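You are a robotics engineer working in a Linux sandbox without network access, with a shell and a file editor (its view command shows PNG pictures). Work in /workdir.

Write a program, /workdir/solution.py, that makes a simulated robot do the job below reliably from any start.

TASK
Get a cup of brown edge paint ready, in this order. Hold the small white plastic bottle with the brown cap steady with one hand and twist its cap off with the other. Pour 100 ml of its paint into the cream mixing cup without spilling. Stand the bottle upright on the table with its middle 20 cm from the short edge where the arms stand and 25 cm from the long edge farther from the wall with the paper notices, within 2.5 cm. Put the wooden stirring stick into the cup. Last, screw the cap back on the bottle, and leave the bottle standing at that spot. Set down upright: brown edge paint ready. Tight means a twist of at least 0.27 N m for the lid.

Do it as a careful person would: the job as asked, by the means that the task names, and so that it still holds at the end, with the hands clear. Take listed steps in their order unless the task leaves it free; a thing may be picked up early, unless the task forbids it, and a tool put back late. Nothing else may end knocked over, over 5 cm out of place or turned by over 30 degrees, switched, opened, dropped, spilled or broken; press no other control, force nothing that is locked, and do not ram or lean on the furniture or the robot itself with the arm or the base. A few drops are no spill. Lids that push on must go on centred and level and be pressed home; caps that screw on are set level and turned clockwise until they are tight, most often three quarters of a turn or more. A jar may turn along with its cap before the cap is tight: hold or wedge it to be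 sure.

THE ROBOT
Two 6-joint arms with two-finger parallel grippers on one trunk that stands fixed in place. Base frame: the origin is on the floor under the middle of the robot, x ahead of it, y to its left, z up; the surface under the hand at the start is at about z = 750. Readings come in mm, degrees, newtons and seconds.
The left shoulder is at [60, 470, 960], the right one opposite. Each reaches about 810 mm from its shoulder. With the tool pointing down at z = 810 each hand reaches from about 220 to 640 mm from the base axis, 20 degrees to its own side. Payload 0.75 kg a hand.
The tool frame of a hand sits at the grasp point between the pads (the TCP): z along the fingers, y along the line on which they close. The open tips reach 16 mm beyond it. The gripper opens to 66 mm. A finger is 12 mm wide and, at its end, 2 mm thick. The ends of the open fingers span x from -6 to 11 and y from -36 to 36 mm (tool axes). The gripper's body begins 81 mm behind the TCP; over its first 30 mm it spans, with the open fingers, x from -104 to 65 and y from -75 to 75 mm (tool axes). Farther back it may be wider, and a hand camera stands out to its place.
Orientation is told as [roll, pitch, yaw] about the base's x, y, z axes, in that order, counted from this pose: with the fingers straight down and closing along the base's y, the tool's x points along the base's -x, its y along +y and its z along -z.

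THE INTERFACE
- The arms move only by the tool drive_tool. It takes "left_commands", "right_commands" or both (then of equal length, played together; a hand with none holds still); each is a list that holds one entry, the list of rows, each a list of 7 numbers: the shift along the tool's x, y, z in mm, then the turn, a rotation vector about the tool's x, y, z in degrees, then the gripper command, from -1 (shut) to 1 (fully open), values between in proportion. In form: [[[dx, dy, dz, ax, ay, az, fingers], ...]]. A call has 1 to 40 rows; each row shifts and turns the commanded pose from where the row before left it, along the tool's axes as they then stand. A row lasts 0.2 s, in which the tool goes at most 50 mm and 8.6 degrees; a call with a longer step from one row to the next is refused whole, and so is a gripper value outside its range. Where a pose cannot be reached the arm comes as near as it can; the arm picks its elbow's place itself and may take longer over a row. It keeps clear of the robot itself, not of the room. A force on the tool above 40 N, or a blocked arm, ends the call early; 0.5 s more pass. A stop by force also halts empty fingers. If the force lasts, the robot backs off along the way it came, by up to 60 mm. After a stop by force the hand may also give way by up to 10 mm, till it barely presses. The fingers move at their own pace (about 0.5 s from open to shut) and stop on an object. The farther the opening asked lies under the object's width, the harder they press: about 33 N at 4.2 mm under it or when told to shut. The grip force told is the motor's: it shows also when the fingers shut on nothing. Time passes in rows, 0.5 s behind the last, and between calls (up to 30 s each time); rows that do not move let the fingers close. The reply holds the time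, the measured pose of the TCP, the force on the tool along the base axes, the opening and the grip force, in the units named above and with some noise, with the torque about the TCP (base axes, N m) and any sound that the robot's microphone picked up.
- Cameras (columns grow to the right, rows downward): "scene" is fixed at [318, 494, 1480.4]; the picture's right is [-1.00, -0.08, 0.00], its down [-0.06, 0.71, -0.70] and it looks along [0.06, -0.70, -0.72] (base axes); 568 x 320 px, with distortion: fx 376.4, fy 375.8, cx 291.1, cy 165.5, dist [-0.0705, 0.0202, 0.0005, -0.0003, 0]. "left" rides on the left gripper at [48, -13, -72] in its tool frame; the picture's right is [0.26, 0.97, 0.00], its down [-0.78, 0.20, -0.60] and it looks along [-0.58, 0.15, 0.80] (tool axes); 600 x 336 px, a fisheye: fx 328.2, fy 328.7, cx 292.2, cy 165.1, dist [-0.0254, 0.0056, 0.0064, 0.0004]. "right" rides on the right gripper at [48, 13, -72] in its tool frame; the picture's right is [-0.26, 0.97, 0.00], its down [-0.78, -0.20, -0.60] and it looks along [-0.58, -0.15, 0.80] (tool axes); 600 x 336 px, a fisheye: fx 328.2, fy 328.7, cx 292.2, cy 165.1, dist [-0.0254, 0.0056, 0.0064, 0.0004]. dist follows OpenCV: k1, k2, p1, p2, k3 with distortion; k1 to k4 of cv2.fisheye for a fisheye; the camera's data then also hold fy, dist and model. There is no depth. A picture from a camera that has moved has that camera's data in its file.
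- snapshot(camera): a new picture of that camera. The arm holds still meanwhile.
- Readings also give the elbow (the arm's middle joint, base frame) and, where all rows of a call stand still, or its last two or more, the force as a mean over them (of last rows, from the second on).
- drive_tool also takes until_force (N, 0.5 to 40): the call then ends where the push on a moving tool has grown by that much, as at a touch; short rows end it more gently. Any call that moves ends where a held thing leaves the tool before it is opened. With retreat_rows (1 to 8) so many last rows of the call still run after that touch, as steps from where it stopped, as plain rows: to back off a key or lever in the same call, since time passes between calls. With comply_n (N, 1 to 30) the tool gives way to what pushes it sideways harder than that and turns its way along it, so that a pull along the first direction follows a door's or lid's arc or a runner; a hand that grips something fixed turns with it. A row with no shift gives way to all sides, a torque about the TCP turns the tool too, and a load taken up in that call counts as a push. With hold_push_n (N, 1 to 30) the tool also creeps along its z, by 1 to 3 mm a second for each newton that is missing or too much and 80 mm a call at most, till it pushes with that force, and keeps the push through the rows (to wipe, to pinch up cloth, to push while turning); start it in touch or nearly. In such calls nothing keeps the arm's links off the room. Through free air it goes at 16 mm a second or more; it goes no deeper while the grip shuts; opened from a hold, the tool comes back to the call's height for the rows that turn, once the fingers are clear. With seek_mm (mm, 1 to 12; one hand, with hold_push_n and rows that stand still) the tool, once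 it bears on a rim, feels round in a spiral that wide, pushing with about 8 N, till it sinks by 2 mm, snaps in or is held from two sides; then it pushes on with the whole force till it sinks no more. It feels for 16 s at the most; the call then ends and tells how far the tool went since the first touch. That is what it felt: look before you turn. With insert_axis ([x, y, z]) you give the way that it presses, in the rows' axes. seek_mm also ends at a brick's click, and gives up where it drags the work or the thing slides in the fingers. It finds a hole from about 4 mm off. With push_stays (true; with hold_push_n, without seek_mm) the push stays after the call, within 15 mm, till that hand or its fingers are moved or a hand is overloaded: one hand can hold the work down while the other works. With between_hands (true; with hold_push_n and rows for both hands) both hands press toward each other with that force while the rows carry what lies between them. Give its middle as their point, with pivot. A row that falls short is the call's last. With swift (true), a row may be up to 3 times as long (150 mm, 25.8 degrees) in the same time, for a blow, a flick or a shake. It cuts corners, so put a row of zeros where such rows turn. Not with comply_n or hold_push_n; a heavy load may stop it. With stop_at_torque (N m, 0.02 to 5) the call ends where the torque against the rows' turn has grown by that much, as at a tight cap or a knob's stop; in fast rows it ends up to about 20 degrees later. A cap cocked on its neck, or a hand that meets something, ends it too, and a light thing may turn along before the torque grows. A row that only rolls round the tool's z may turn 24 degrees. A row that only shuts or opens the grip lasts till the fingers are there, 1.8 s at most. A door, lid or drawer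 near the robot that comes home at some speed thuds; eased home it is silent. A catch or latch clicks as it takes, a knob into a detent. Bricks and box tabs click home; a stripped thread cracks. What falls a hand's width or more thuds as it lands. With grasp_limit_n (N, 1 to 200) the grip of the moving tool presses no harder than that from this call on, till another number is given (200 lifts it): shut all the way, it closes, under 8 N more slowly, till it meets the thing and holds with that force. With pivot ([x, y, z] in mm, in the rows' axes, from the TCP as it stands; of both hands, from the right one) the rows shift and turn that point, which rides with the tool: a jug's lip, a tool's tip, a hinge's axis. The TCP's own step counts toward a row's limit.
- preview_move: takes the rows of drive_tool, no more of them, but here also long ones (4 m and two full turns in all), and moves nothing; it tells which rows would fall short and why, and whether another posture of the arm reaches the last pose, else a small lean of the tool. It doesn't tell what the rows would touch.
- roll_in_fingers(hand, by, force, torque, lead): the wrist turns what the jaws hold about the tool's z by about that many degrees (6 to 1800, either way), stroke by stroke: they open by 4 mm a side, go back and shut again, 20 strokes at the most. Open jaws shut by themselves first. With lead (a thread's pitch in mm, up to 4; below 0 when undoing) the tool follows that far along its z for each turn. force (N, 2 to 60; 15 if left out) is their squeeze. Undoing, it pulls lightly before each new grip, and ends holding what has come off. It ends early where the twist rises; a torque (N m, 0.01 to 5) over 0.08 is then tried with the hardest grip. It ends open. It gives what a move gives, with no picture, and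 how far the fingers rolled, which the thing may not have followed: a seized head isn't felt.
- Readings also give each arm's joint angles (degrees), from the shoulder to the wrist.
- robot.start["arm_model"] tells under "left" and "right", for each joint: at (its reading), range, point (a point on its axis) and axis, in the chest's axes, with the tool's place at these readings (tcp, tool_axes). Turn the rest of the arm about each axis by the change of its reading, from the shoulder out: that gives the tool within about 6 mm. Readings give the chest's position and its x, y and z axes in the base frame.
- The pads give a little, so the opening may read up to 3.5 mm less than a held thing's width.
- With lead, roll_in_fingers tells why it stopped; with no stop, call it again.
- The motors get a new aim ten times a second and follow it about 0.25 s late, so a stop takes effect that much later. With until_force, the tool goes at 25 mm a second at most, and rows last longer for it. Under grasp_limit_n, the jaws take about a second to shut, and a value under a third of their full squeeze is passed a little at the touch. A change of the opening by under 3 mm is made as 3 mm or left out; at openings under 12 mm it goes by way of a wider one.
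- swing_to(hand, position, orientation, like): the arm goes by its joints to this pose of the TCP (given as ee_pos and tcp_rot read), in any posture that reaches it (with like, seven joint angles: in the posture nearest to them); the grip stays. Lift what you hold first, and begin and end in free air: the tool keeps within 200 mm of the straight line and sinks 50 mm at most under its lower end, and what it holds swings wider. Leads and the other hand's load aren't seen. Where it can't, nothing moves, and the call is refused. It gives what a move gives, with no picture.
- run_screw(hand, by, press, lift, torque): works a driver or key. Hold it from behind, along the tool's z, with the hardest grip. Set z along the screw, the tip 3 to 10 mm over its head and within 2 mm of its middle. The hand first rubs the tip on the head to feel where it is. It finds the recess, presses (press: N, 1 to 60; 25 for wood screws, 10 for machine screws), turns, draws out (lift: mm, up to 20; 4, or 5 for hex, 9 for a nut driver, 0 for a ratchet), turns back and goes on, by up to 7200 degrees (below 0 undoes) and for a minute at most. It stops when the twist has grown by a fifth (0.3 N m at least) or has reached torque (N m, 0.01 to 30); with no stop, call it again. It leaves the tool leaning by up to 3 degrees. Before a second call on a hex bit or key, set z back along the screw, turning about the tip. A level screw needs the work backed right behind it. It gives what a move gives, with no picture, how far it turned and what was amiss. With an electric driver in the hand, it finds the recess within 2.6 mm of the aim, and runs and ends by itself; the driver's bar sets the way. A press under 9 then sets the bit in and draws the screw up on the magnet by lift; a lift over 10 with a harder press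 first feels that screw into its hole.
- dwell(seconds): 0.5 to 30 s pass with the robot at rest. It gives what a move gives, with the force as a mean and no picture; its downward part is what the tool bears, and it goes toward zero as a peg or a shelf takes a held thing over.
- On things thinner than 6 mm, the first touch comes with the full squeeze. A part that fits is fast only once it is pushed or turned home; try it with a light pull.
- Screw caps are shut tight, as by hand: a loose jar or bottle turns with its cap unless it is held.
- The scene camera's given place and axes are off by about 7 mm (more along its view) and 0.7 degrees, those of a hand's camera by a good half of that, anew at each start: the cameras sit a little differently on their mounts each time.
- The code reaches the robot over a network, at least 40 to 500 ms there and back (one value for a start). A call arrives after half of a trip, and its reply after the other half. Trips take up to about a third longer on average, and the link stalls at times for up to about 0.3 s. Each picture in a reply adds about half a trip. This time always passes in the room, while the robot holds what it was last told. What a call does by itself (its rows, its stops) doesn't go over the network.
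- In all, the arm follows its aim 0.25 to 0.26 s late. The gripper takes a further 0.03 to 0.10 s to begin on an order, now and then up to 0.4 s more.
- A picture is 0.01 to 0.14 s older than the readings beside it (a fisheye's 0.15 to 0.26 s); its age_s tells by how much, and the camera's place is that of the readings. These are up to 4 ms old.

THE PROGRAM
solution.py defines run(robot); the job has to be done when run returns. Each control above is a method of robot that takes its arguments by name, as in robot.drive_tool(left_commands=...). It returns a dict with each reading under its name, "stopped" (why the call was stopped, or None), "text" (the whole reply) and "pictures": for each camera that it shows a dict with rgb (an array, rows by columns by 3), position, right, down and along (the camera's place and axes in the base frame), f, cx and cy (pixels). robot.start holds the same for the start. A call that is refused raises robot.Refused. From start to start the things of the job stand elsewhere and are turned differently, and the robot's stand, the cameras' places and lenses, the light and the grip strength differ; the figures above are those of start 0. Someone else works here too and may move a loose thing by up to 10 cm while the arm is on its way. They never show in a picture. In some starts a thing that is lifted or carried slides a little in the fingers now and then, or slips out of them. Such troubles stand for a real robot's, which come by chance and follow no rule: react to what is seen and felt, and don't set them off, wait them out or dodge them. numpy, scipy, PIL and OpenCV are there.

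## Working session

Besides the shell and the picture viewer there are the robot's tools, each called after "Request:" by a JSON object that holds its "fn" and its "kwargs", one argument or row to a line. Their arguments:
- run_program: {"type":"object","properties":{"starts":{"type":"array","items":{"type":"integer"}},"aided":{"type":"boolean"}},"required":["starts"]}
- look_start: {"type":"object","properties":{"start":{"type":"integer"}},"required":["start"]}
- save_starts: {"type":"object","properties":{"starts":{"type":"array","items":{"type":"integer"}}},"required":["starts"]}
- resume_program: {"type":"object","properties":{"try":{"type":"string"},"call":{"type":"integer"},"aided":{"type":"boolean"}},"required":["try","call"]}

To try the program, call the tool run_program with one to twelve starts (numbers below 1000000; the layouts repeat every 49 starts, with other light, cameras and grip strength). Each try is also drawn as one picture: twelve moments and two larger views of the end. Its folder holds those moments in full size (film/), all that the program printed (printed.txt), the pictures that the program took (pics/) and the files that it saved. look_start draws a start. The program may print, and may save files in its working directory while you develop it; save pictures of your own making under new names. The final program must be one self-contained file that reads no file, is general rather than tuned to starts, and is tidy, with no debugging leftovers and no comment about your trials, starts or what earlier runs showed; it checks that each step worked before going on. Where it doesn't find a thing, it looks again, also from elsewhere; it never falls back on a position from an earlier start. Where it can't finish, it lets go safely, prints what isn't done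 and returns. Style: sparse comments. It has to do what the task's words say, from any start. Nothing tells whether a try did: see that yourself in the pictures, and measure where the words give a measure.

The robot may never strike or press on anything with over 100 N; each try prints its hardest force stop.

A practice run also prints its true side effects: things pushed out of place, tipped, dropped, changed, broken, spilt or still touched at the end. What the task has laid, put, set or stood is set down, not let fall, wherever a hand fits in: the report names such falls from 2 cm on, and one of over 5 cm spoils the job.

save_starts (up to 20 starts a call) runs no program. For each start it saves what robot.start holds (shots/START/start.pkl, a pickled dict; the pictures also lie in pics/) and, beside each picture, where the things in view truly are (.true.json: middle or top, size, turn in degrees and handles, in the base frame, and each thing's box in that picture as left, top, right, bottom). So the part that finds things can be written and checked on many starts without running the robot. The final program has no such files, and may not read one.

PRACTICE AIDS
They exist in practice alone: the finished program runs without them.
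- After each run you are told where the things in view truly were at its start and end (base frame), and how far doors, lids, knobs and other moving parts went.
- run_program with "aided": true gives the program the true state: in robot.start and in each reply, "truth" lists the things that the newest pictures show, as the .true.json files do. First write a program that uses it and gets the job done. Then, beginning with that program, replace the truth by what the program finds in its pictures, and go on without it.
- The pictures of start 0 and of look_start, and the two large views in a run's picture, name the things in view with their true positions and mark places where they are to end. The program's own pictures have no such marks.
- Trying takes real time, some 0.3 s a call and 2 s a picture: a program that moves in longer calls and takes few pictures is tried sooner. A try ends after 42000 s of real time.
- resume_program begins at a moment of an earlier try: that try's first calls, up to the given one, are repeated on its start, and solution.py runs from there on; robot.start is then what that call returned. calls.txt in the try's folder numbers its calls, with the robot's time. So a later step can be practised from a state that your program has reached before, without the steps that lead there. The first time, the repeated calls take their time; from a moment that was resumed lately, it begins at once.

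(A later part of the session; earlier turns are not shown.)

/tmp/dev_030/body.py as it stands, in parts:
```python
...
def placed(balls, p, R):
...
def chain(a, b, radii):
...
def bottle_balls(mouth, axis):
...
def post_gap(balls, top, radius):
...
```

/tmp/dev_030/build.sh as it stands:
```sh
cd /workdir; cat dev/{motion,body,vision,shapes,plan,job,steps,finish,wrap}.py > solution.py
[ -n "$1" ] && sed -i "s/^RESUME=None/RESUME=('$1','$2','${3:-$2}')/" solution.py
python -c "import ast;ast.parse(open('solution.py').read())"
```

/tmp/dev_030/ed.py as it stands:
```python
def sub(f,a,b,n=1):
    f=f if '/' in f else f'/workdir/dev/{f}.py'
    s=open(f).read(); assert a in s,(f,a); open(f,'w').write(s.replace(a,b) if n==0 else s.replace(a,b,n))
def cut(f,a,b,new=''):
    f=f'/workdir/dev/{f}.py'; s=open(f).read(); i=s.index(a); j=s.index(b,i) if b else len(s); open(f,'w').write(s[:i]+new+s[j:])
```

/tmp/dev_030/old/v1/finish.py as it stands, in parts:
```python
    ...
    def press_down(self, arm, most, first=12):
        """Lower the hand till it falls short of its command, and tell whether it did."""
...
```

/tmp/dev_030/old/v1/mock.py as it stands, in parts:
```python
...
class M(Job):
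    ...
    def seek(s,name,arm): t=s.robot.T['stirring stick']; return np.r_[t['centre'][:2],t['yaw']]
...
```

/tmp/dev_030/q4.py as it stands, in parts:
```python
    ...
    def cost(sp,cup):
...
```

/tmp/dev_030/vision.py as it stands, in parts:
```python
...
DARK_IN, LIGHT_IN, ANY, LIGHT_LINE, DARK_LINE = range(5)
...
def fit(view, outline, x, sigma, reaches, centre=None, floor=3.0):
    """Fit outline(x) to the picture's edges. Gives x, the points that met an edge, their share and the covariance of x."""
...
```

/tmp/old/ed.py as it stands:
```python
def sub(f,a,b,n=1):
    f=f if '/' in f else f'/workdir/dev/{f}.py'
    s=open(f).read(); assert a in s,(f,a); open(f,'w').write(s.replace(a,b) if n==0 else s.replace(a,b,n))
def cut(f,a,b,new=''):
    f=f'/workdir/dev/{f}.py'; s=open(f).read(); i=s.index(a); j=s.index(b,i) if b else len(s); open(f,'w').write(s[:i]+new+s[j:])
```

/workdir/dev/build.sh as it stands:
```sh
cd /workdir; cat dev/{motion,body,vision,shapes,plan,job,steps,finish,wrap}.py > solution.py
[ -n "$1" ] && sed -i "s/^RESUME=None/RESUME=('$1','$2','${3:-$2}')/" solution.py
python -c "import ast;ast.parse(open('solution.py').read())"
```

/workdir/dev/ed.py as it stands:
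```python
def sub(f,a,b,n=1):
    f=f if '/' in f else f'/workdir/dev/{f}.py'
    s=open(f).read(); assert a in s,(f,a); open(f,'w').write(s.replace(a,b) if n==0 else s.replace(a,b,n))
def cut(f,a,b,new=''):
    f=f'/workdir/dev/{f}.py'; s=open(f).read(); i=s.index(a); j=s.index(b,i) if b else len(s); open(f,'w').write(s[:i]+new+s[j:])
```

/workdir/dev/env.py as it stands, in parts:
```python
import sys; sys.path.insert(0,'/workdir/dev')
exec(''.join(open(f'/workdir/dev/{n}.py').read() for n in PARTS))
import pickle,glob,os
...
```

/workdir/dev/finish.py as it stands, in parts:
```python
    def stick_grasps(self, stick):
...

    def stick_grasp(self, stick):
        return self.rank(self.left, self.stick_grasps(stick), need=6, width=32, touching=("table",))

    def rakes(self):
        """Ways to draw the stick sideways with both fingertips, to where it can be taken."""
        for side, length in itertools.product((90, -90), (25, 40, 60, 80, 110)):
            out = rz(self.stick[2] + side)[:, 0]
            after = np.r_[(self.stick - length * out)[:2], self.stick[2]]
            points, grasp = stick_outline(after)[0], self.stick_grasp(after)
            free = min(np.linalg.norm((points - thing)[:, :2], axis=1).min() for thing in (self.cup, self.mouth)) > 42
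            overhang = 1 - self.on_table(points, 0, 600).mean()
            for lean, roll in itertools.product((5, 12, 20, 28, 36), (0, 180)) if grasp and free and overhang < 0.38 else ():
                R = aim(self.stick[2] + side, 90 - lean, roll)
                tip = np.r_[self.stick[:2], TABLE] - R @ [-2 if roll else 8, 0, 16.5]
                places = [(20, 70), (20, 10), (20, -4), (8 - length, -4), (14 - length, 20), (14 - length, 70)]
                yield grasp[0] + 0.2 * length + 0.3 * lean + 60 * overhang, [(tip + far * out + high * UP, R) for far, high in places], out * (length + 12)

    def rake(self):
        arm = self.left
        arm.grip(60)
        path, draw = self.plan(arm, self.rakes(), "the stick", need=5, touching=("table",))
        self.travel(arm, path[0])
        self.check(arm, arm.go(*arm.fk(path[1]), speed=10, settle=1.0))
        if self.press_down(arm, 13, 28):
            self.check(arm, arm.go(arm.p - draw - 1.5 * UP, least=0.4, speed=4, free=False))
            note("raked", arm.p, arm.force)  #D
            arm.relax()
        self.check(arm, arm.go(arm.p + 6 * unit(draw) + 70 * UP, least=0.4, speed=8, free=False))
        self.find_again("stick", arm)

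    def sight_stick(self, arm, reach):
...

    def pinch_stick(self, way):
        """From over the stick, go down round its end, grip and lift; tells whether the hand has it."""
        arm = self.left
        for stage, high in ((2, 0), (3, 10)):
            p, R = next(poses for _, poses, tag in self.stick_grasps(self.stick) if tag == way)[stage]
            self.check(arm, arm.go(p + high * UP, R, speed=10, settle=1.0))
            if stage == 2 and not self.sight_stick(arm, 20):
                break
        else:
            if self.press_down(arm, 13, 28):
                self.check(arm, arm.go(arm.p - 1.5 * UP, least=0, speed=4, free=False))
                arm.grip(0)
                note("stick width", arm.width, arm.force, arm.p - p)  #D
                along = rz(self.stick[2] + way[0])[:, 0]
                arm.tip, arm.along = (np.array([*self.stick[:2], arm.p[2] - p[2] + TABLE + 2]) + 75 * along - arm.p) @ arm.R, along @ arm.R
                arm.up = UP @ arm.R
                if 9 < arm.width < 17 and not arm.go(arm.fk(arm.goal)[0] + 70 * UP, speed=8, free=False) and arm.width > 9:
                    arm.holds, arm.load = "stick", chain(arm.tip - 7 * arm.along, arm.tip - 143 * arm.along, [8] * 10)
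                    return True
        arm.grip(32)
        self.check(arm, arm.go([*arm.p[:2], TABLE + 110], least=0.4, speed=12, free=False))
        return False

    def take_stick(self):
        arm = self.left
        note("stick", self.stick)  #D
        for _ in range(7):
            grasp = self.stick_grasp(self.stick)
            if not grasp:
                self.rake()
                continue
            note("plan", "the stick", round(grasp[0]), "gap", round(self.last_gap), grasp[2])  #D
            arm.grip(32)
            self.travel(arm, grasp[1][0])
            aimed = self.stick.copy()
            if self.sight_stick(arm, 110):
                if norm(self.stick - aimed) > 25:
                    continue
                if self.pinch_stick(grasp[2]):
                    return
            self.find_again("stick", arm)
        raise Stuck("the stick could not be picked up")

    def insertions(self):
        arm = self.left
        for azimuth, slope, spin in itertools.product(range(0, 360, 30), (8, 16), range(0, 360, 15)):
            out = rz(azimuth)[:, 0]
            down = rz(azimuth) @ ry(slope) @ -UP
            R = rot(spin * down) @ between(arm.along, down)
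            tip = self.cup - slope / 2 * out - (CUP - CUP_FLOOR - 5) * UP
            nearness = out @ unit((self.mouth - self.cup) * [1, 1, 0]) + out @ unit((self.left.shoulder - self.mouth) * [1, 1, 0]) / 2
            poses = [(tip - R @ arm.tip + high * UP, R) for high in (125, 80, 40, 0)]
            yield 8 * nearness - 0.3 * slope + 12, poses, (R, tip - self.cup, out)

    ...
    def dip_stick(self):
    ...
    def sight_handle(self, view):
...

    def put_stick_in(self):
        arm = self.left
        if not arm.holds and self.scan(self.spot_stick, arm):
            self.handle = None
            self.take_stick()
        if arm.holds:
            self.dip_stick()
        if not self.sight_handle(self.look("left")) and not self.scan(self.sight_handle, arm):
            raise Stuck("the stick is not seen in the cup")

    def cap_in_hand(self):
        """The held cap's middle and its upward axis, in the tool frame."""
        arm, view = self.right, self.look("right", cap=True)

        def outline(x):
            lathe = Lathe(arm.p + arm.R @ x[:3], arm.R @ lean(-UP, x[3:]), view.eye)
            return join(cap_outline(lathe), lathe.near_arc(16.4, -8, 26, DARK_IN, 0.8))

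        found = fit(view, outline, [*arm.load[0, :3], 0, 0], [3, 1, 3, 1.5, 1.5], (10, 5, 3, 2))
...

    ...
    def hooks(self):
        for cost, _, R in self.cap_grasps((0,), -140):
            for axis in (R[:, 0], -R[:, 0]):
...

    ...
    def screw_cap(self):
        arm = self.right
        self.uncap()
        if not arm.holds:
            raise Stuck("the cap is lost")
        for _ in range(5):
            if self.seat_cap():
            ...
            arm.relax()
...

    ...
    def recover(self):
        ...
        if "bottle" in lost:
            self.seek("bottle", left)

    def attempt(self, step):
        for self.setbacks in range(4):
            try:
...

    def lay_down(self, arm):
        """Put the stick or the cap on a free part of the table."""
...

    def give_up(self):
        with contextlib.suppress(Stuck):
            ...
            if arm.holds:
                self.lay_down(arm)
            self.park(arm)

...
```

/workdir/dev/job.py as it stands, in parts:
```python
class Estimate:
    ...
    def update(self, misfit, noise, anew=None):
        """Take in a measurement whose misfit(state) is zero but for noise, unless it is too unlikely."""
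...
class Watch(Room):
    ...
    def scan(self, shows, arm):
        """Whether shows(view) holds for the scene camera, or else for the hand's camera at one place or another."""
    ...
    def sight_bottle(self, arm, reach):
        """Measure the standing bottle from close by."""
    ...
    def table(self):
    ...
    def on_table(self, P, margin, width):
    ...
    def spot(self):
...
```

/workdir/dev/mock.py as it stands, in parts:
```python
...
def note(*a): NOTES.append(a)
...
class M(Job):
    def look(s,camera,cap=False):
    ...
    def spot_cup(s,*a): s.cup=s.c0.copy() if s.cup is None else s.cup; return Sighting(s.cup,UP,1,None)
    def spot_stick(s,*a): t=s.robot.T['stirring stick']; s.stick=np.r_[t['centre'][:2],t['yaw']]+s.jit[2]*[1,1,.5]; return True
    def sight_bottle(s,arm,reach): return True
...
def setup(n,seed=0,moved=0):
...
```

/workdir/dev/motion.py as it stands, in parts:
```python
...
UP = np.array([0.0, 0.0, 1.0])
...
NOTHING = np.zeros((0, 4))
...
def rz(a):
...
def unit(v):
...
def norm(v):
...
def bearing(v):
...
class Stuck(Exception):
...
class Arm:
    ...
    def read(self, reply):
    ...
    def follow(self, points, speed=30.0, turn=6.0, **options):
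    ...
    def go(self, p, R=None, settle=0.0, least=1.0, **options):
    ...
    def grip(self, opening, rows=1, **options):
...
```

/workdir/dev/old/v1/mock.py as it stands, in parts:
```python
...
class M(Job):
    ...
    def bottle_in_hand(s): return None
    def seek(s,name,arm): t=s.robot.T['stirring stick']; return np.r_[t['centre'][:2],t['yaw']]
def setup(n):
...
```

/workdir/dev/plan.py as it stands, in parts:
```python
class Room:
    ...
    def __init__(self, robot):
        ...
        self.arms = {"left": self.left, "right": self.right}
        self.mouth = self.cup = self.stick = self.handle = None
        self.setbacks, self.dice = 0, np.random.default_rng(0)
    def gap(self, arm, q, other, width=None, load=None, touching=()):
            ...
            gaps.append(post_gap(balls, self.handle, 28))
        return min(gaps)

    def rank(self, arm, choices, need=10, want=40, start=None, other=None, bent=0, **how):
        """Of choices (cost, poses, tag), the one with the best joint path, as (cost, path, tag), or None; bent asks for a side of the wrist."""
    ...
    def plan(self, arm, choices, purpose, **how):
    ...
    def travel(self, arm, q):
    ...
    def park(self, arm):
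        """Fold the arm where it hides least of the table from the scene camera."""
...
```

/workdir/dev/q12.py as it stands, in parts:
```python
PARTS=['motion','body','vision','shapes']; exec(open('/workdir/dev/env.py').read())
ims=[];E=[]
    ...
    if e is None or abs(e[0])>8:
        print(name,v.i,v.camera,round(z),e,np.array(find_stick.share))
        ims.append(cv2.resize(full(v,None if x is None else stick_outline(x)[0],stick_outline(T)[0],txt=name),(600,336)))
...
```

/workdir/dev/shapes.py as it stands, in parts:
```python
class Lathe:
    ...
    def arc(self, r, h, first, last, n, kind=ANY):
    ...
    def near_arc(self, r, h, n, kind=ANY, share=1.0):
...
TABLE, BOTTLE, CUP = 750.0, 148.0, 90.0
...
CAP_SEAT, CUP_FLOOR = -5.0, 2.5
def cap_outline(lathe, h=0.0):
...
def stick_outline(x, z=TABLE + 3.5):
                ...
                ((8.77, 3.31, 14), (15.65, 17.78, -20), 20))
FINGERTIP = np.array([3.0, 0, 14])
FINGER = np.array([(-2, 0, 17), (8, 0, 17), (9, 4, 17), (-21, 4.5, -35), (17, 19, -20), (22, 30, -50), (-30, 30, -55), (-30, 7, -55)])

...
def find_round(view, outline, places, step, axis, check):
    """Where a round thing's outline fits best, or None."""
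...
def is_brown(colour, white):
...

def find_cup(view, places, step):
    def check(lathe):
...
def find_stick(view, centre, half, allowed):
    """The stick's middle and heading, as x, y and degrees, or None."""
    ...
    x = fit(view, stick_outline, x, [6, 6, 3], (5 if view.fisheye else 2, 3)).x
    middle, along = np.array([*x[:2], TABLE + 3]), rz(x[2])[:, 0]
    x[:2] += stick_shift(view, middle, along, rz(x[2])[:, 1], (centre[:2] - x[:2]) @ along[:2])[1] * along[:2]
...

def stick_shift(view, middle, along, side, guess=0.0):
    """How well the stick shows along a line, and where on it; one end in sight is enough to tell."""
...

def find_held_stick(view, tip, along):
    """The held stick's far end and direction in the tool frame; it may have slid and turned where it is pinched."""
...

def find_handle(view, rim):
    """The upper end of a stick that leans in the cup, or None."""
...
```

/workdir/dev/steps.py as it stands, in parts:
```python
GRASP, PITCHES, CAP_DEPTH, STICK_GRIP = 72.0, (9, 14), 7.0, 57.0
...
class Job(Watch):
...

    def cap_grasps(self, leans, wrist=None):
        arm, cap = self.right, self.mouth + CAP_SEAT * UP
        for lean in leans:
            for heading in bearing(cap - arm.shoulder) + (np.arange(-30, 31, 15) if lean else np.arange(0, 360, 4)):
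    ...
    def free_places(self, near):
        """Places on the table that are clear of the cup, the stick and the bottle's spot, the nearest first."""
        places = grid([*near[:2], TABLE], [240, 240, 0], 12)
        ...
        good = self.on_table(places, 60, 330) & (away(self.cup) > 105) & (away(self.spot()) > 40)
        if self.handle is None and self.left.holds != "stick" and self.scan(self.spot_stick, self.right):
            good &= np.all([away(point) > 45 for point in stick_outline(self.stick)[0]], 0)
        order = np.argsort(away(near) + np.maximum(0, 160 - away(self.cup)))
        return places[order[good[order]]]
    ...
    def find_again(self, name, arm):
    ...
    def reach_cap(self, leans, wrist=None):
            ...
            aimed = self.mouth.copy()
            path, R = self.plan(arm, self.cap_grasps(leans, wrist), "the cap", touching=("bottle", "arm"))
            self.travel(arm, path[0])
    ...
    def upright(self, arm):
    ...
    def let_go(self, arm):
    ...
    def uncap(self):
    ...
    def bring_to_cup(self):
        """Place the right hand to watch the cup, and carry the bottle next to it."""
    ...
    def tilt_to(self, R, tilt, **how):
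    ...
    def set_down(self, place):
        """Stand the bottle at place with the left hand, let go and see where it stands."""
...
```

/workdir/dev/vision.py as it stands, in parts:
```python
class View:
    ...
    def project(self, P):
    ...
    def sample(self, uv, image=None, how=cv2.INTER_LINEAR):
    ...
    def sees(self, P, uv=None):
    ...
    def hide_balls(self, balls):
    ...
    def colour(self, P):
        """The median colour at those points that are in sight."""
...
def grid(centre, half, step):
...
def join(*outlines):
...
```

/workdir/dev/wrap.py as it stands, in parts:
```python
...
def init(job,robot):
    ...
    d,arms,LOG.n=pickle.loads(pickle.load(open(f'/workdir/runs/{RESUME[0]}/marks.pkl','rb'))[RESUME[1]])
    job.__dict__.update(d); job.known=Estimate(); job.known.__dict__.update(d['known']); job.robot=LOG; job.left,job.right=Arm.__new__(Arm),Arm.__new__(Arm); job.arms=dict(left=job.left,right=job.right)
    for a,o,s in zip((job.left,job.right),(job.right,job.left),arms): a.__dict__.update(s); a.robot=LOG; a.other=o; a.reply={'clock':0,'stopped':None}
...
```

```bash
cd /workdir; cat > /tmp/e7.py <<'EOF'
import sys; sys.path.insert(0,'/workdir/dev')
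from ed import *
cut('shapes','def find_held_stick(','def find_handle(')
sub('shapes','FINGERTIP = np.array([3.0, 0, 14])\n','')
cut('shapes','def stick_shift(','def find_handle(','''def stick_shift(view, x, guess):
    """How far along its line the stick lies from x; one end in sight is enough to tell."""
    t, (along, side, _) = np.arange(-180, 181, 2.0), rz(x[2]).T
    P = [*x[:2], TABLE + 3] + t[:, None] * along
    centre, *sides = [view.sample(view.project(P + s * side), view.warmth) for s in (0, 13, -13)]
    seen, excess = view.sees(P), centre - np.mean(sides, 0)
    typical = np.percentile(np.r_[excess[seen & (np.abs(t) < 75)], 0], 75)
    evidence = np.clip(excess / max(0.25 * typical, 0.03) - 1, -1, 1) * seen
    shift = max(t[40:-40], key=lambda shift: evidence[np.abs(t - shift) < 75].sum() - 0.03 * abs(shift - (guess[:2] - x[:2]) @ along[:2]))
    return shift * along


''')
cut('shapes','''    middle, along = np.array([*x[:2], TABLE + 3]), rz(x[2])[:, 0]''','''    find_stick.share''','''    found = fit(view, stick_outline, x + stick_shift(view, x, centre), [6, 6, 3], (3, 2))
''')
sub('shapes','''def find_cup(''','''def find_cap(view, places, step):
    def check(lathe):
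        return is_brown(view.colour(lathe.arc(9, 8, 0, 6, 9)[0]), view.colour(lathe.arc(45, -8, 0, 6, 15)[0]))

    return find_round(view, lambda lathe: join(cap_outline(lathe), lathe.near_arc(16.4, -8, 18, DARK_IN)), places, step, UP, check)


def find_cup(''')
sub('plan','self.stick = self.handle = None','self.stick = self.handle = self.cap = None')
sub('plan','''        return min(gaps)''','''        if self.cap is not None and "cap" not in touching:
            gaps.append(post_gap(balls, self.cap + 8 * UP, 17))
        return min(gaps)''')
cut('job','    def spot_stick(','    def seek(','''    def hide_things(self, view):
        view.hide_balls(bottle_balls(self.mouth, UP))
        view.hide_balls(chain(self.cup - 15 * UP, self.cup - 65 * UP, [36, 33, 30]))

    def spot_stick(self, view, near=(450, -30), reach=380):
        self.hide_things(view)
        found = find_stick(view, near, reach, lambda P: self.on_table(P, 0, 600))
        self.stick = self.stick if found is None else found
        return found is not None

    def spot_cap(self, view, near=(450, -80), reach=340):
        self.hide_things(view)
        places = grid([*near[:2], TABLE + 8], [reach, reach, 4 * view.fisheye], 3)
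        found = find_cap(view, places[self.on_table(places, 0, 600)], 3)
        note("cap", view.camera, found and (found.place, np.degrees(found.axis[:2]), found.share))  #D
        self.cap = found.place if found else self.cap
        return bool(found)

''')
sub('steps','''    def cap_grasps(self, leans, wrist=None):
        arm, cap = self.right, self.mouth + CAP_SEAT * UP
''','''    def cap_grasps(self, cap, leans, wrist=None):
        arm = self.right
''')
sub('steps','self.cap_grasps(leans, wrist)','self.cap_grasps(self.mouth + CAP_SEAT * UP, leans, wrist)')
sub('finish','self.cap_grasps((0,), -140)','self.cap_grasps(self.mouth + CAP_SEAT * UP, (0,), -140)')
sub('steps','self.left.holds != "stick" and','"stick" not in (self.left.holds, self.right.holds) and')
sub('steps','''        order = np.argsort(''','''        if self.cap is not None:
            good &= away(self.cap) > 70
        order = np.argsort(''')
sub('steps','''that are clear of the cup, the stick and the bottle's spot''','''that are clear of the other things and of the bottle's spot''')

cut('finish','    def stick_grasp(self','    def rakes(','''    def stick_grasp(self, arm, stick):
        return self.rank(arm, self.stick_grasps(stick), need=6, width=32, load=NOTHING, touching=("table", "arm"))

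''')
sub('finish','self.stick_grasp(after)','self.stick_grasp(self.left, after)')
sub('finish','''    def rake(self):
        arm = self.left
        arm.grip(60)
        path, draw = self.plan(arm, self.rakes(), "the stick", need=5, touching=("table",))
''','''    def rake(self, path, draw):
        arm = self.left
        arm.grip(60)
''')
sub('finish','''        self.check(arm, arm.go(arm.p + 6 * unit(draw) + 70 * UP, least=0.4, speed=8, free=False))
        self.find_again("stick", arm)
''','''        self.check(arm, arm.go(arm.p + 6 * unit(draw) + 70 * UP, least=0.4, speed=8, free=False))
''')
sub('finish','''    def pinch_stick(self, way):
        """From over the stick, go down round its end, grip and lift; tells whether the hand has it."""
        arm = self.left
''','''    def pinch_stick(self, arm, path, way):
        """Go down round the stick's end, grip and lift; tells whether the hand has it."""
        aimed = self.stick.copy()
        note("plan", "the stick", arm.name, way)  #D
        arm.grip(32)
        self.travel(arm, path[0])
        if not self.sight_stick(arm, 110) or norm(self.stick - aimed) > 25:
            return False
''')
sub('finish','''            if stage == 2 and not self.sight_stick(arm, 20):''','''            if stage == 2 and (not self.sight_stick(arm, 20) or norm(self.stick - aimed) > 35):''')
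cut('finish','    def take_stick(self):','    def insertions(','''    def lay_down(self, arm, near, cost=lambda p, R: 0):
        """Put the stick or the cap on a free part of the table."""
        places = [place for place in self.free_places(near)[::5] if norm((place - self.mouth)[:2]) > 110][:50]
        poses = [(place, rz(turn) @ self.upright(arm)) for place in places for turn in range(0, 360, 45)]
        choices = [(cost(p, R), [(p + high * UP, R) for high in (100, 35, 10)], None)
                   for p, R in poses if self.on_table(placed(arm.load, p, R)[:, :3], 20, 330).all()]
        path, _ = self.plan(arm, choices, "a free place", need=5, width=66, touching=("table",))
        self.travel(arm, path[0])
        self.check(arm, arm.follow(path[1:2], speed=10))
        if not self.press_down(arm, 12, 45):
            raise Stuck(f"the {arm.holds} does not come to rest on the table")
        if arm.holds == "cap":
            self.cap = arm.p + arm.R @ arm.load[0, :3]
        self.let_go(arm)

    def fetch_stick(self):
        """With the right hand, move the stick to where the left one can take it."""
        arm = self.right

        def awkward(p, R):
            grasp = self.stick_grasp(self.left, [*(p + R @ (arm.tip - 75 * arm.along))[:2], bearing(R @ arm.along)])
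            return grasp[0] if grasp else 500

        if arm.holds == "cap":
            self.lay_down(arm, self.stick, lambda p, R: max(0, 170 - norm((p - self.stick)[:2])) + max(0, 200 - norm((p - self.mouth)[:2])))
        grasp = not arm.holds and self.stick_grasp(arm, self.stick)
        if arm.holds or grasp and self.pinch_stick(arm, *grasp[1:]):
            self.lay_down(arm, self.spot() + [-40, 80, 0], awkward)

    def take_stick(self):
        """End with the stick in the left hand, beyond whose reach it is first raked or fetched nearer."""
        left, right = self.left, self.right
        for _ in range(8):
            note("stick", self.stick)  #D
            grasp = not right.holds == "stick" and self.stick_grasp(left, self.stick)
            rake = not grasp and right.holds == "cap" and self.rank(left, self.rakes(), need=5, width=60, touching=("table",))
            if grasp and self.pinch_stick(left, *grasp[1:]):
                return
            if rake:
                self.rake(*rake[1:])
            elif not grasp:
                self.fetch_stick()
            self.find_again("stick", left if grasp or rake else right)
        raise Stuck("the stick could not be picked up")

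''')
cut('finish','    def put_stick_in(self):','''        if arm.holds:
            self.dip_stick()''','''    def put_stick_in(self):
        arm = self.left
        if not arm.holds:
            self.park(arm)
            if self.right.holds == "stick" or self.scan(self.spot_stick, arm):
                self.handle = None
                self.take_stick()
''')
sub('finish','''    def cap_in_hand(self):
        """The held cap's middle and its upward axis, in the tool frame."""
''','''    def pinch_cap(self):
        """Take the cap from the table; tells whether the hand has it."""
        arm, aimed = self.right, self.cap
        path, R = self.plan(arm, self.cap_grasps(self.cap + 3 * UP, (0, 15, 30)), "the cap", need=5, touching=("table", "cap"))
        self.travel(arm, path[0])
        for reach, high in ((130, 40), (20, 18), (10, 18), (10, 18)):
            if not self.spot_cap(self.look("right"), self.cap, reach) or norm((self.cap - aimed)[:2]) > 20:
                break
            self.check(arm, arm.go(self.cap + high * UP - CAP_DEPTH * R[:, 2], R, speed=8, settle=0.7))
        else:
            if self.press_down(arm, 12, 30):
                self.check(arm, arm.go(arm.p - 1.5 * UP, least=0, speed=4, free=False))
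                arm.grip(0)
                arm.up, arm.load = UP @ arm.R, np.array([[0, 0, CAP_DEPTH + 2, 19]])
                if arm.width > 28 and not arm.go(arm.p + 70 * UP, speed=8, free=False):
                    arm.holds, self.cap = "cap", None
                    return True
        arm.grip(66)
        self.check(arm, arm.go([*arm.p[:2], TABLE + 110], least=0.4, speed=12, free=False))
        return False

    def take_cap(self):
        """End with the cap square in the right hand; from afar it is taken aslant and first laid down nearer."""
        arm = self.right
        if self.left.holds:
            self.set_down(self.mouth)
        self.park(self.left)
        arm.grip(66)
        for _ in range(5):
            self.find_again("cap", arm)
            if self.pinch_cap():
                if arm.up[2] < -0.99:
                    return
                self.lay_down(arm, arm.p, lambda p, R: max(0, norm((p - arm.shoulder)[:2]) - 480))
        raise Stuck("the cap could not be picked up")

    def cap_in_hand(self):
        """Measure where the held cap's middle is in the tool frame."""
''')
sub('finish','''        self.uncap()
        if not arm.holds:
            raise Stuck("the cap is lost")
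''','''        if not arm.holds and not self.capped:
            self.take_cap()
        self.uncap()
''')
sub('finish','''            self.seek("bottle", left)
''','''            self.seek("bottle", left)
        if "cap" in lost:
            self.scan(self.spot_cap, right)
''')
s=open('/workdir/dev/finish.py').read()
i=s.rindex('    def lay_down(self, arm):'); j=s.index('    def give_up(')
open('/workdir/dev/finish.py','w').write(s[:i]+s[j:])
sub('finish','''                self.lay_down(arm)
''','''                self.lay_down(arm, arm.p)
''')
sub('wrap','job.__dict__.update(d);','job.cap=None; job.__dict__.update(d);')
EOF
python /tmp/e7.py; python dev/q12.py | tail -2; cat dev/mock.py; cat dev/mockall.sh; grep -o "put_stick_in [0-9]*" runs/032_start4936/printed.txt
```

```text
39 [[2.89 2.96 0.52]
 [8.71 4.18 1.2 ]]
PARTS=['motion','body','vision','shapes','plan','job','steps','finish']; exec(open('/workdir/dev/env.py').read())
import time,traceback
NOTES=[]
def note(*a): NOTES.append(a)
class Fake:
    def __init__(s,n): s.start=start(n); s.T=truth(n)
def put(self,q): self.q=np.array(q,float); self.p,self.R=self.fk(self.q)
def fplay(self,path,**o): self.cmd=np.array(path[-1]); put(self,self.goal)
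Arm.play=fplay
def ffollow(self,points,**o):
    self.goal=np.array(points[-1],float); self.cmd=self.goal.copy(); put(self,self.goal)
    low=0
    if self.holds=='bottle' and (self.R@self.up)[2]>.99: low=898-(self.p+self.R@self.mouth)[2]
    elif self.name=='left' and self.p[2]<790: low=max(750-(self.p+self.R@[x,0,16.5])[2] for x in(-2,8))
    if low>0: put(self,self.inverse(self.p+low*UP,self.R,self.q+self.offset)-self.offset)
Arm.follow=ffollow; Arm.call=lambda *a,**k:None; Arm.settle=lambda *a,**k:None
def frelax(s): s.goal=s.q.copy()
Arm.relax=frelax
def fgrip(s,o,**k): s.fingers=o/33-1; s.width=o if o else (31.9 if s.name=='right' else 51 if s.p[2]>800 else 13)
Arm.grip=fgrip
find_stick.share=0,0
class M(Job):
    def look(s,camera,cap=False):
        v=View(s.robot.start['pictures'][camera],camera); return v
    def spot_bottle(s,*a): s.mouth=s.mouth if s.mouth is not None else s.m0.copy(); return True
    def spot_cup(s,*a): s.cup=s.c0.copy() if s.cup is None else s.cup; return Sighting(s.cup,UP,1,None)
    def spot_stick(s,*a): t=s.robot.T['stirring stick']; s.stick=np.r_[t['centre'][:2],t['yaw']]+s.jit[2]*[1,1,.5]; return True
    def sight_bottle(s,arm,reach): return True
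    def cap_in_hand(s): pass
    def rake(s):
        path,draw=s.plan(s.left,s.rakes(),'the RAKE',need=5,touching=('table',)); s.travel(s.left,path[0]); s.left.follow(path); s.jit[2]-=draw*(1-12/norm(draw)); s.find_again('stick',s.left)
    def sight_handle(s,v): return True
    def cup_moved(s,v=None): return False
    def tighten(s): s.right.follow([s.right.goal+[0,0,0,0,0,260]]); return True
    def find_table(s):
        c=np.r_[s.t0[:2],750]; h=s.t0[2]
        for corner,heading,distance in((np.array([230,130,750.]),0,330),(c,h,210)):
            poses=s.viewpoints(s.left, corner + rz(heading) @ [25, -35, 0], [distance], [89], [0], ((0, -0.17), (0, 0.1)))
            s.peer(s.left, poses, corner_outline([*corner[:2], heading, heading])[0])
        s.known['table'][:]=s.t0
    def pour(s):
        R,H,rim=s.bring_to_cup(); [s.tilt_to(R,H,t) for t in(50,100,0)]
def setup(n,seed=0,moved=0):
    r=Fake(n); j=M(r); T=r.T; rng=np.random.default_rng(seed*100+n)
    j.jit=rng.normal(0,3,(3,3))*[1,1,0]*(seed>0)+0.
    if seed:
        for a in j.arms.values(): a.offset=rng.normal(0,1,6)*Estimate.HAND[:6]; put(a,a.q)
    j.m0=np.r_[T['brown paint bottle']['centre'][:2],898.]+j.jit[0]; j.c0=np.r_[T['mixing cup']['centre'][:2],840.]+j.jit[1]
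    t=T.get('steel table',dict(top=[880,-170,750],yaw=-90)); h=t['yaw']+90; c=np.array(t['top'])+rz(h)@[-630,380,0]; j.t0=np.r_[c[:2],h]
    while moved:
        d=rz(rng.uniform(0,360))[:,0]*rng.uniform(40,100); m,c=(j.m0+d,j.c0) if moved==1 else (j.m0,j.c0+d)
        j.known['table'][:]=j.t0; j.spot_stick()
        if norm((m-c)[:2])>85 and j.on_table(np.array([m,c]),45,400).all() and norm((c-j.spot())[:2])>75 and min(np.linalg.norm((stick_outline(j.stick)[0]-x)[:,:2],axis=1).min() for x in(m,c))>40: j.m0,j.c0=m,c; break
    return j
STEPS='survey make_room uncap pour stand_bottle put_stick_in screw_cap leave'.split()
def short(a):
    if a[0]=='cup shift': return f'CUP {a[1]} {a[2]} {a[4][:2].round()}'
    if a[0]=='TROUBLE' and 'Stuck' not in a[1]: return a[1]
    if a[0]=='plan': return f'{"CARRY" if a[1][0]=="c" else a[1].split()[-1]}:{a[2]}/{a[4]}' if a[1]!='look' and (a[2]>60 or 'RAKE' in a[1] or a[4]<12 or a[1][0]=='c') else ''
    return f'P:{a[2]},{a[3]}/{a[4]}{a[5]}' if a[0]=='pour way' else ''
if __name__=='__main__':
  seed,moved=([int(a) for a in sys.argv[2:]]+[0,0])[:2]
  for n in eval(sys.argv[1]):
    NOTES.clear(); t0=time.time(); err=''
    try:
        j=setup(n,seed,moved)
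        for step in STEPS:
            if not j.attempt(getattr(j,step)): raise Stuck('gave up')
        if seed==9: j.left.holds=None; j.give_up()
    except Stuck as e: err=f'FAIL {step}: {e} {j.mouth[:2].round()} {j.cup[:2].round()} {j.spot()[:2].round()}'
    except Exception: err=traceback.format_exc()
    print(n,err,round(time.time()-t0),'|',' '.join(filter(None,map(short,NOTES))),flush=True)
# usage: mockall.sh "seeds" [moved]
cd /workdir; export OMP_NUM_THREADS=1
for s in $1; do python dev/mock.py "range(0,49,2)" $s $2 > /tmp/m_${s}_0.txt & python dev/mock.py "range(1,49,2)" $s $2 > /tmp/m_${s}_1.txt; wait; echo seed $s; cat /tmp/m_${s}_?.txt | awk '/^[a-z_]+: /{if(!m)m=$0; n++; next} {if(n||/FAIL/) print substr($0,1,150), "<<", n, m; n=0; m=""}'; done
put_stick_in 203
```

```bash
cd /workdir; bash dev/build.sh 032_start4936 put_stick_in && echo ok
```

```text
ok
```

Request:
{"fn": "resume_program", "kwargs": {
  "try": "032_start4936",
  "call": 203,
  "aided": true
}}

```text
start 4936: the program ran to its end; ended at 679 s after 219 calls; force stops 0; side effects: none; picture: runs/033_start4936/film.png
truly, at the start (base frame, mm): brown paint bottle middle [414.0, -121.0, 824.0], turned 23.0 degrees; mixing cup middle [492.0, 25.0, 795.0], turned 37.0 degrees; steel table top [880.0, -270.0, 750.0], turned -90.0 degrees; stirring stick middle [296.0, -141.0, 752.0], turned 51.0 degrees; lid middle [414.0, -121.0, 893.0], turned 23.0 degrees; leather tab middle [469.0, -308.0, 758.0], turned 1.0 degrees; leather tab middle [449.0, -274.0, 751.0], turned -45.0 degrees; leather tab middle [432.0, -320.0, 754.0], turned 33.0 degrees; leather tab middle [466.0, -318.0, 756.0], turned -33.0 degrees; leather tab middle [459.0, -327.0, 757.0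], turned 5.0 degrees; leather tab middle [420.0, -325.0, 752.0], turned 75.0 degrees; leather tab middle [389.0, -322.0, 751.0], turned -40.0 degrees; leather tab middle [397.0, -336.0, 753.0], turned -79.0 degrees; leather tab middle [476.0, -303.0, 753.0], turned 3.0 degrees; leather tab middle [458.0, -349.0, 758.0], turned -36.0 degrees; leather tab middle [428.0, -367.0, 761.0], turned 74.0 degrees
truly, at the end (base frame, mm): brown paint bottle middle [456.0, -139.0, 824.0], turned 32.0 degrees; mixing cup middle [492.0, 25.0, 795.0], turned 37.0 degrees; steel table top [880.0, -270.0, 750.0], turned -90.0 degrees; stirring stick middle [503.0, 37.0, 819.0], turned -132.0 degrees; pink paint box flap middle [314.0, -502.0, 807.0], turned to -0.0 degrees (shut 0.0, open 115.0); edge paint box middle [310.0, -544.0, 788.0], turned -95.0 degrees; pink box roller middle [308.0, -574.0, 794.0], turned to 0.0 degrees (shut 0.0, open 360.0); leather tab middle [290.0, -418.0, 751.0], turned -58.0 degrees; leather tab middle [274.0, -343.0, 751.0], turned -88.0 degrees; round bamboo stand middle [324.0, -548.0, 759.0], turned -90.0 degrees; leather tab middle [296.0, -336.0, 751.0], turned -66.0 degrees; leather tab middle [371.0, -425.0, 760.0], turned -30.0 degrees; leather tab middle [320.0, -347.0, 751.0], turned -68.0 degrees; leather tab middle [369.0, -446.0, 754.0], turned -45.0 degrees; leather tab middle [382.0, -426.0, 758.0], turned 3.0 degrees; leather tab middle [375.0, -468.0, 755.0], turned -63.0 degrees
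truly, parts that move: pink paint box flap turns from 0 (shut) to 115 (open) degrees: -0 at the start, -0 to -0 on the way, -0 at the end; pink box roller turns from 0 (shut) to 360 (open) degrees: 0 at the start, 0 to 0 on the way, 0 at the end
put_stick_in 203; screw_cap 301; screw_cap: the left hand finds no clear way to the bottle
[263 0.50] leave 409; Brown edge paint ready.
```

```bash
cd /workdir; python dev/notes.py 033_start4936 put_stick_in | grep -v " learn .*True" | grep -v "down \|hook\|twist" | cut -c1-170 | head -90
```

```text
>> /workdir/runs/033_start4936
#203 307s ===== put_stick_in
   T bottle[455, -139, 824]/0 cup[492, 25, 795]/0 stick[296, -141, 752]/0 lid[229, -443, 1001]/6
#207 318s stick [ 296.96 -141.48 52.31]
#207 318s plan the stick left (180, 0, 45)
#210 326s stick True [ 295.94 -143.78 51.54] [0.15 0.75]
   T stick[328, -185, 752]/0
#217 334s stick True [ 331.13 -179.85 50.51] [0.18 0.45]
#221 345s stick [ 328.98 -185.68 51.42]
#222 345s plan a free place 18 gap 40 [ 59. 54. 61. 2. 65. -87.]
#233 367s plan the stick right (0, 0, 0)
#236 373s stick True [ 329.03 -184.89 51.3 ] [0.3 0.95]
#240 378s stick True [ 328.71 -185.2 51.32] [0.3 1. ]
#251 392s stick width 12.8 [-0.17 -1.05 11.61] [ 0.65 -1.39 -1.08]
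#252 395s plan a free place 23 gap 35 [ 53. 38. 93. 2. 49. 138.]
   T stick[333, -146, 752]/0
#265 424s stick [ 333.61 -146.18 96.43]
#265 424s plan the stick left (180, 0, 15)
   T lid[340, 6, 758]/0
#268 431s stick True [ 334.3 -147.51 95.68] [0.29 0.96]
#275 439s stick True [ 334.12 -147.05 95.73] [0.3 1. ]
#286 453s stick width 12.8 [-11.43 21.38 6.89] [-3.66 -1.52 0.18]
   T stick[334, -145, 816]/1
#288 456s plan the cup 26 gap 21 [-65. 57. 55. 75. 78. 65.]
   T stick[492, 38, 948]/86
   T stick[495, 37, 829]/87
   T stick[503, 37, 819]/58
#301 479s handle [490.97 24.32 841.61] [532.46 61.67 881.1 ] 0.3
#301 479s ===== screw_cap
#305 488s cap scene (([338.96, 4.6 , 758.01]), ([0., 0.]), (1.0))
#305 488s plan the cap 4 gap 40 [59. 53. 61. 2. 66. 88.]
#307 496s cap right (([339.62, 7.77, 760.27]), ([-0.85, 0.73]), (0.8269230769230769))
#314 503s cap right (([339.35, 7.86, 759.48]), ([-1.25, 1.55]), (0.7307692307692307))
#321 510s cap right (([339.29, 7.84, 758.92]), ([0.02, 1.24]), (0.7115384615384616))
#327 516s cap right (([339.14, 7.87, 759.06]), ([-0.85, 1.24]), (0.7115384615384616))
#342 536s TROUBLE ", line 2035, in screw_cap
 self.uncap()
 ~~~~~~~~~~^^
 File "solution.py", line 1546, in uncap
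 self.hold_bottle()
 ~~~~~~~~~~~~~~~~^^
 File "solution.py", line 1497, in hold_bottle
 self.take_bottle()
 ~~~~~~~~~~~~~~~~^^
 File "solution.py", line 1318, in take_bottle
 path, R = self.plan(arm, self.side_grasps(aimed, pitches), "the bottle", need=4, bent=-1, touching=("bottle",))
 ~~~~~~~~~^^^^^^^^^^^^^^^^^^^^^^^^^^^^^^^^^^^^^^^^^^^^^^^^^^^^^^^^^^^^^^^^^^^^^^^^^^^^^^^^^^^^^^^^^^^^
 File "solution.py", line 887, in plan
 raise Stuck(f"the {arm.name} hand finds no clear way to {purpose}")
<run_path>.Stuck: the left hand finds no clear way to the bottle
#349 549s plan the bottle 52 gap 36 [-65. 65. 57. -55. -29. 47.]
   T lid[226, -446, 1003]/8
#353 560s sight left [ 456.79 -139.48 898.38] [ 1.95 -1.03] 0.74 tool [-67.56 1.02 71.47] dq [ 1.3 -0.1 0.2 -3.4 -0.1 1. ]
#361 568s sight left [ 456.47 -139.23 898.08] [ 1.12 -0.7 ] 0.84 tool [-74.83 -1.73 30.43] dq [ 1.3 -0.1 0.2 -3.3 -0.1 1. ]
#368 576s sight left [ 456.1 -139.24 898.62] [ 0.62 -0.29] 0.79 tool [-79.34 0.61 5.87] dq [ 1.3 -0.1 0.2 -3.3 -0.2 1. ]
#376 586s closed left 51.7
#376 586s plan the bottle's mouth 0 gap 40 [ 39. 35. 68. 2. 77. -140.]
   T lid[454, -141, 971]/0
#379 596s cap in hand [-0.63 0.33 6.46 -1.13 0.23] 0.77 [0. 0. 9.]
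#380 596s sight right [ 456.82 -136.9 896.9 ] [-0.39 0.44] 0.84 tool [ 0.06 -2.82 82.02] dq [ 0.9 0.5 -0.5 -1.9 -0.3 -0.1]
   T lid[453, -142, 925]/11
#387 604s sight right [ 456.81 -136.09 896.46] [-0.18 0.34] 0.72 tool [ 0.95 1.11 36.72] dq [ 0.8 0.4 -0.6 -1.8 -0.3 -0.1]
   T lid[454, -137, 897]/1
#406 649s STOPPED drive_tool stopped in row 11 (right hand): the torque grew by the amount asked; the commanded pose is now the measured one
   T lid[453, -141, 894]/1
#409 651s ===== leave
   T lid[456, -139, 894]/0
#419 668s sight left [ 458.3 -138.68 898.78] [ 1.48 -1.15] 0.73 tool [-70.85 7.63 70.52] dq [ 1.4 -0.1 0.2 -3.4 -0.3 1. ]
#419 668s spot [ 452.19 -142.08 898. ] [ 458.3 -138.68 898.78]
#422 679s cpu 7.34
```

```bash
cd /workdir; cat > /tmp/e8.py <<'EOF'
import sys; sys.path.insert(0,'/workdir/dev')
from ed import *
sub('finish','''                if arm.up[2] < -0.99:
                    return
''','''                if arm.up[2] < -0.99:
                    return self.park(arm)
''')
sub('finish','[[0, 0, CAP_DEPTH + 2, 19]]','[[0, 0, CAP_DEPTH, 19]]')
sub('mock',"    elif self.name=='left' and self.p[2]<790:","    elif self.p[2]<790:")
sub('mock',"(31.9 if s.name=='right' else 51 if s.p[2]>800 else 13)","(13 if s.width<33 and s.p[2]<800 else 31.9 if s.name=='right' else 51)")
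cut('mock','    def spot_stick(','    def sight_bottle(','''    def spot_stick(s,*a): s.stick=s.s0.copy(); return True
    def spot_cap(s,*a): return True
    def bottle_slid(s): return False
    def let_go(s,arm):
        if arm.holds=='stick': s.s0=np.r_[(arm.p+arm.R@(arm.tip-75*arm.along))[:2],bearing(arm.R@arm.along)]; note('plan','c FETCH',0,0,0)
        Job.let_go(s,arm)
''')
cut('mock','    def rake(s):','    def sight_handle(','''    def rake(s,path,draw):
        note('plan','the RAKE',0,0,0); s.travel(s.left,path[0]); s.left.follow(path); s.s0=s.s0-draw*(1-12/norm(draw))
''')
sub('mock','R,H,rim=s.bring_to_cup(); [s.tilt_to(R,H,t)','R,rim=s.bring_to_cup(); [s.tilt_to(R,t)')
sub('mock','''    while moved:
''','''    t=T['stirring stick']; j.s0=np.r_[t['centre'][:2],t['yaw']]+j.jit[2]*[1,1,.5]; j.known['table'][:]=j.t0
    while moved==3:
        s=j.s0+rz(rng.uniform(0,360))[:,0]*rng.uniform(40,100); P=stick_outline(s)[0]
        if j.on_table(P,5,400).all() and min(np.linalg.norm((P-x)[:,:2],axis=1).min() for x in(j.m0,j.c0,j.spot()))>40: j.s0=s; break
    while moved in(1,2):
''')
sub('mock','''{"CARRY" if a[1][0]=="c" else''','''{"CARRY" if a[1][:2]=="ca" else''')
EOF
python /tmp/e8.py; time bash dev/mockall.sh "1" 3; grep -c FETCH /tmp/m_1_?.txt;  grep -c RAKE /tmp/m_1_?.txt
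```

```text
seed 1
/tmp/m_1_0.txt:0
/tmp/m_1_1.txt:0
/tmp/m_1_0.txt:0
/tmp/m_1_1.txt:0Traceback (most recent call last):
  File "/workdir/dev/mock.py", line 81, in <module>
    print(n,err,round(time.time()-t0),'|',' '.join(filter(None,map(short,NOTES))),flush=True)
                                          ~~~~~~~~^^^^^^^^^^^^^^^^^^^^^^^^^^^^^^^
  File "/workdir/dev/mock.py", line 68, in short
    if a[0]=='plan': return f'{"CARRY" if a[1][:2]=="ca" else a[1].split()[-1]}:{a[2]}/{a[4]}' if a[1]!='look' and (a[2]>60 or 'RAKE' in a[1] or a[4]<12 or a[1][0]=='c') else ''
                                                                                                                    ^^^^^^^
TypeError: '>' not supported between instances of 'str' and 'int'
Traceback (most recent call last):
  File "/workdir/dev/mock.py", line 81, in <module>
    print(n,err,round(time.time()-t0),'|',' '.join(filter(None,map(short,NOTES))),flush=True)
                                          ~~~~~~~~^^^^^^^^^^^^^^^^^^^^^^^^^^^^^^^
  File "/workdir/dev/mock.py", line 68, in short
    if a[0]=='plan': return f'{"CARRY" if a[1][:2]=="ca" else a[1].split()[-1]}:{a[2]}/{a[4]}' if a[1]!='look' and (a[2]>60 or 'RAKE' in a[1] or a[4]<12 or a[1][0]=='c') else ''
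                                                                                                                    ^^^^^^^
TypeError: '>' not supported between instances of 'str' and 'int'

real	0m5.116s
user	0m9.485s
sys	0m0.240s
```

```bash
cd /workdir; sed -i 's/note("plan", "the stick", arm.name, way)/note("pinch", arm.name, way)/' dev/finish.py; for m in 3 1; do bash dev/mockall.sh "1" $m; cat /tmp/m_1_?.txt | grep -c FETCH;  cat /tmp/m_1_?.txt | grep -c RAKE; done
```

```text
seed 1
3
2
Still running in the background as job /tmp/bash_jobs.1000/f6f9821d03f0 (pid 9854).
```

```bash
cd /workdir; J=/tmp/bash_jobs.1000/f6f9821d03f0; cat $J/stdout; cat $J/stderr | tail -5; cat $J/rc 2>/dev/null; wc -l /tmp/m_1_?.txt; ps aux | grep mock.py | grep -v grep | wc -l
```

```text
seed 1
3
2
  15 /tmp/m_1_0.txt
  24 /tmp/m_1_1.txt
  39 total
1
```

```bash
cd /workdir; cut -c1-140 /tmp/m_1_0.txt | tail -8; cat /tmp/m_1_1.txt | grep -v "^[0-9]*  *[0-9]* |" | cut -c1-160; ps aux | grep mock.py | grep -v grep
```

```text
14  4 | CARRY:7/40 P:25,24/40(315, 210, 16) CARRY:27/25
16  4 | P:33,32/37(285, 210, 22) CARRY:24/24
18  4 | CARRY:8/40 P:29,26/40(285, 210, 18) CARRY:25/24
20  4 | CARRY:15/40 P:26,51/40(285, 340, 16) CARRY:24/24 CARRY:7/40 CARRY:7/40
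22  4 | P:42,20/40(300, 210, 12) CARRY:29/24
24  4 | P:26,24/40(300, 210, 16) CARRY:31/25 RAKE:0/0
26  4 | CARRY:8/40 P:28,25/40(285, 210, 18) CARRY:25/24
28  5 | CARRY:19/40 bottle:63/36 P:27,32/40(315, 210, 22) CARRY:33/25
```

```bash
cd /workdir; kill -- -$(cat /tmp/bash_jobs.1000/f6f9821d03f0/pid); cat > /tmp/t.py <<'EOF'
import sys; sys.argv=['x']; __name__='m'; exec(open('/workdir/dev/mock.py').read())
j=setup(30,1,0); print('cup to spot',norm((j.c0-j.spot())[:2]), 'cup to stick',np.linalg.norm((stick_outline(j.s0)[0]-j.c0)[:,:2],axis=1).min())
EOF
python /tmp/t.py
sed -i 's/and norm((c-j.spot())\[:2\])>75 and/and (moved==1 or norm((c-j.spot())[:2])>75) and/; s/for x in(m,c))>40: j.m0/for x in((m,c)[moved-1],))>40: j.m0/' dev/mock.py
timeout 500 bash -c 'for m in 1 2; do bash dev/mockall.sh "1" $m; done'
```

```text
cup to spot 263.2282310918479 cup to stick 224.5213712787353
```

```bash
cd /workdir; pkill -f dev/mock.py; cat > /tmp/t.py <<'EOF'
import sys,faulthandler,signal,traceback
def h(s,f):
    while f: print(f.f_code.co_name,f.f_lineno,{k:v for k,v in f.f_locals.items() if k in('m','c','tilt','high','margin','d')}); f=f.f_back
    sys.stdout.flush(); import os; os._exit(0)
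signal.signal(signal.SIGALRM,h); signal.alarm(30)
sys.argv=['x','[30]','1','1']; exec(open('/workdir/dev/mock.py').read())
EOF
timeout 60 python /tmp/t.py 2>&1 | cut -c1-200 | head -20
```

```text
__getitem__ 433 {}
table 1218 {}
on_table 1221 {'margin': 45}
setup 62 {'c': array([563.63, 116.19, 840.  ]), 'd': array([-64.94, -72.84,   0.  ]), 'm': array([ 365.77, -192.  ,  898.  ])}
<module> 75 {}
<module> 6 {}
```

```bash
cd /workdir; sed -i 's/j.on_table(np.array(\[m,c\]),45,400).all()/j.on_table((m,c)[moved-1],45,400)/' dev/mock.py
cat > dev/final.py <<'EOF'
import ast,re,sys
parts=['head','motion','body','vision','shapes','plan','job','steps','finish']
src=''.join(open(f'/workdir/dev/{n}.py').read() for n in parts)
src='\n'.join(l for l in src.split('\n') if not l.rstrip().endswith('#D'))
src=re.sub(r'\n{4,}','\n\n\n',src)
tree=ast.parse(src)
for w in ('note(','traceback','pickle','truth','#D','open('): assert w not in src,w
names={n.id for n in ast.walk(tree) if isinstance(n,ast.Name) and isinstance(n.ctx,ast.Load)}|{n.attr for n in ast.walk(tree) if isinstance(n,ast.Attribute) and isinstance(n.ctx,ast.Load)}
print('unused defs',[n.name for n in ast.walk(tree) if isinstance(n,(ast.FunctionDef,ast.ClassDef)) and n.name not in names and not n.name.startswith('__')])
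print('unused attrs',{n.attr for n in ast.walk(tree) if isinstance(n,ast.Attribute) and isinstance(n.ctx,ast.Store)}-names)
print('unused globals',{t.id for n in tree.body if isinstance(n,ast.Assign) for t in ast.walk(n) if isinstance(t,ast.Name) and isinstance(t.ctx,ast.Store)}-names)
for f in ast.walk(tree):
    if isinstance(f,ast.FunctionDef):
        N=[n for n in ast.walk(f) if isinstance(n,ast.Name)]
        u=({n.id for n in N if isinstance(n.ctx,ast.Store)}|{a.arg for a in f.args.args})-{n.id for n in N if isinstance(n.ctx,ast.Load)}-{'_','self'}
        if u: print('unused in',f.name,u)
print(src.count('\n'),'lines; longest',max(map(len,src.split('\n'))))
open(sys.argv[1] if len(sys.argv)>1 else '/workdir/solution.py','w').write(src)
EOF
cat > dev/head.py <<'EOF'
"""Gets a cup of brown edge paint ready.

The left hand holds, pours and stands the bottle and puts the stick into the cup; the right hand works the cap
and, with its camera, watches the paint rise. Lengths are in mm and angles in degrees, in the base frame unless told otherwise.
"""
EOF
python dev/final.py /tmp/final.py
timeout 450 bash -c 'for m in 1 2; do bash dev/mockall.sh "1" $m; done'
```

```text
unused defs []
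unused attrs set()
unused globals {'LIGHT_LINE'}
unused in plan_pour {'cost'}
2088 lines; longest 155
seed 1
seed 1
18 FAIL pour: gave up [ 473. -148.] [ 630. -106.] [ 400. -140.] 3 |  << 4 pour: there is no way to pour and watch
26 FAIL pour: gave up [ 336. -209.] [633. -61.] [ 400. -140.] 3 | CARRY:7/40 << 4 pour: there is no way to pour and watch
48 FAIL pour: gave up [ 410. -127.] [698.  -3.] [ 400. -140.] 3 |  << 4 pour: there is no way to pour and watch
9 FAIL pour: gave up [369. -62.] [ 595. -173.] [450. -90.] 3 |  << 4 pour: there is no way to pour and watch
37 FAIL pour: gave up [ 312. -209.] [626. -99.] [400. -90.] 3 |  << 4 pour: there is no way to pour and watch
```

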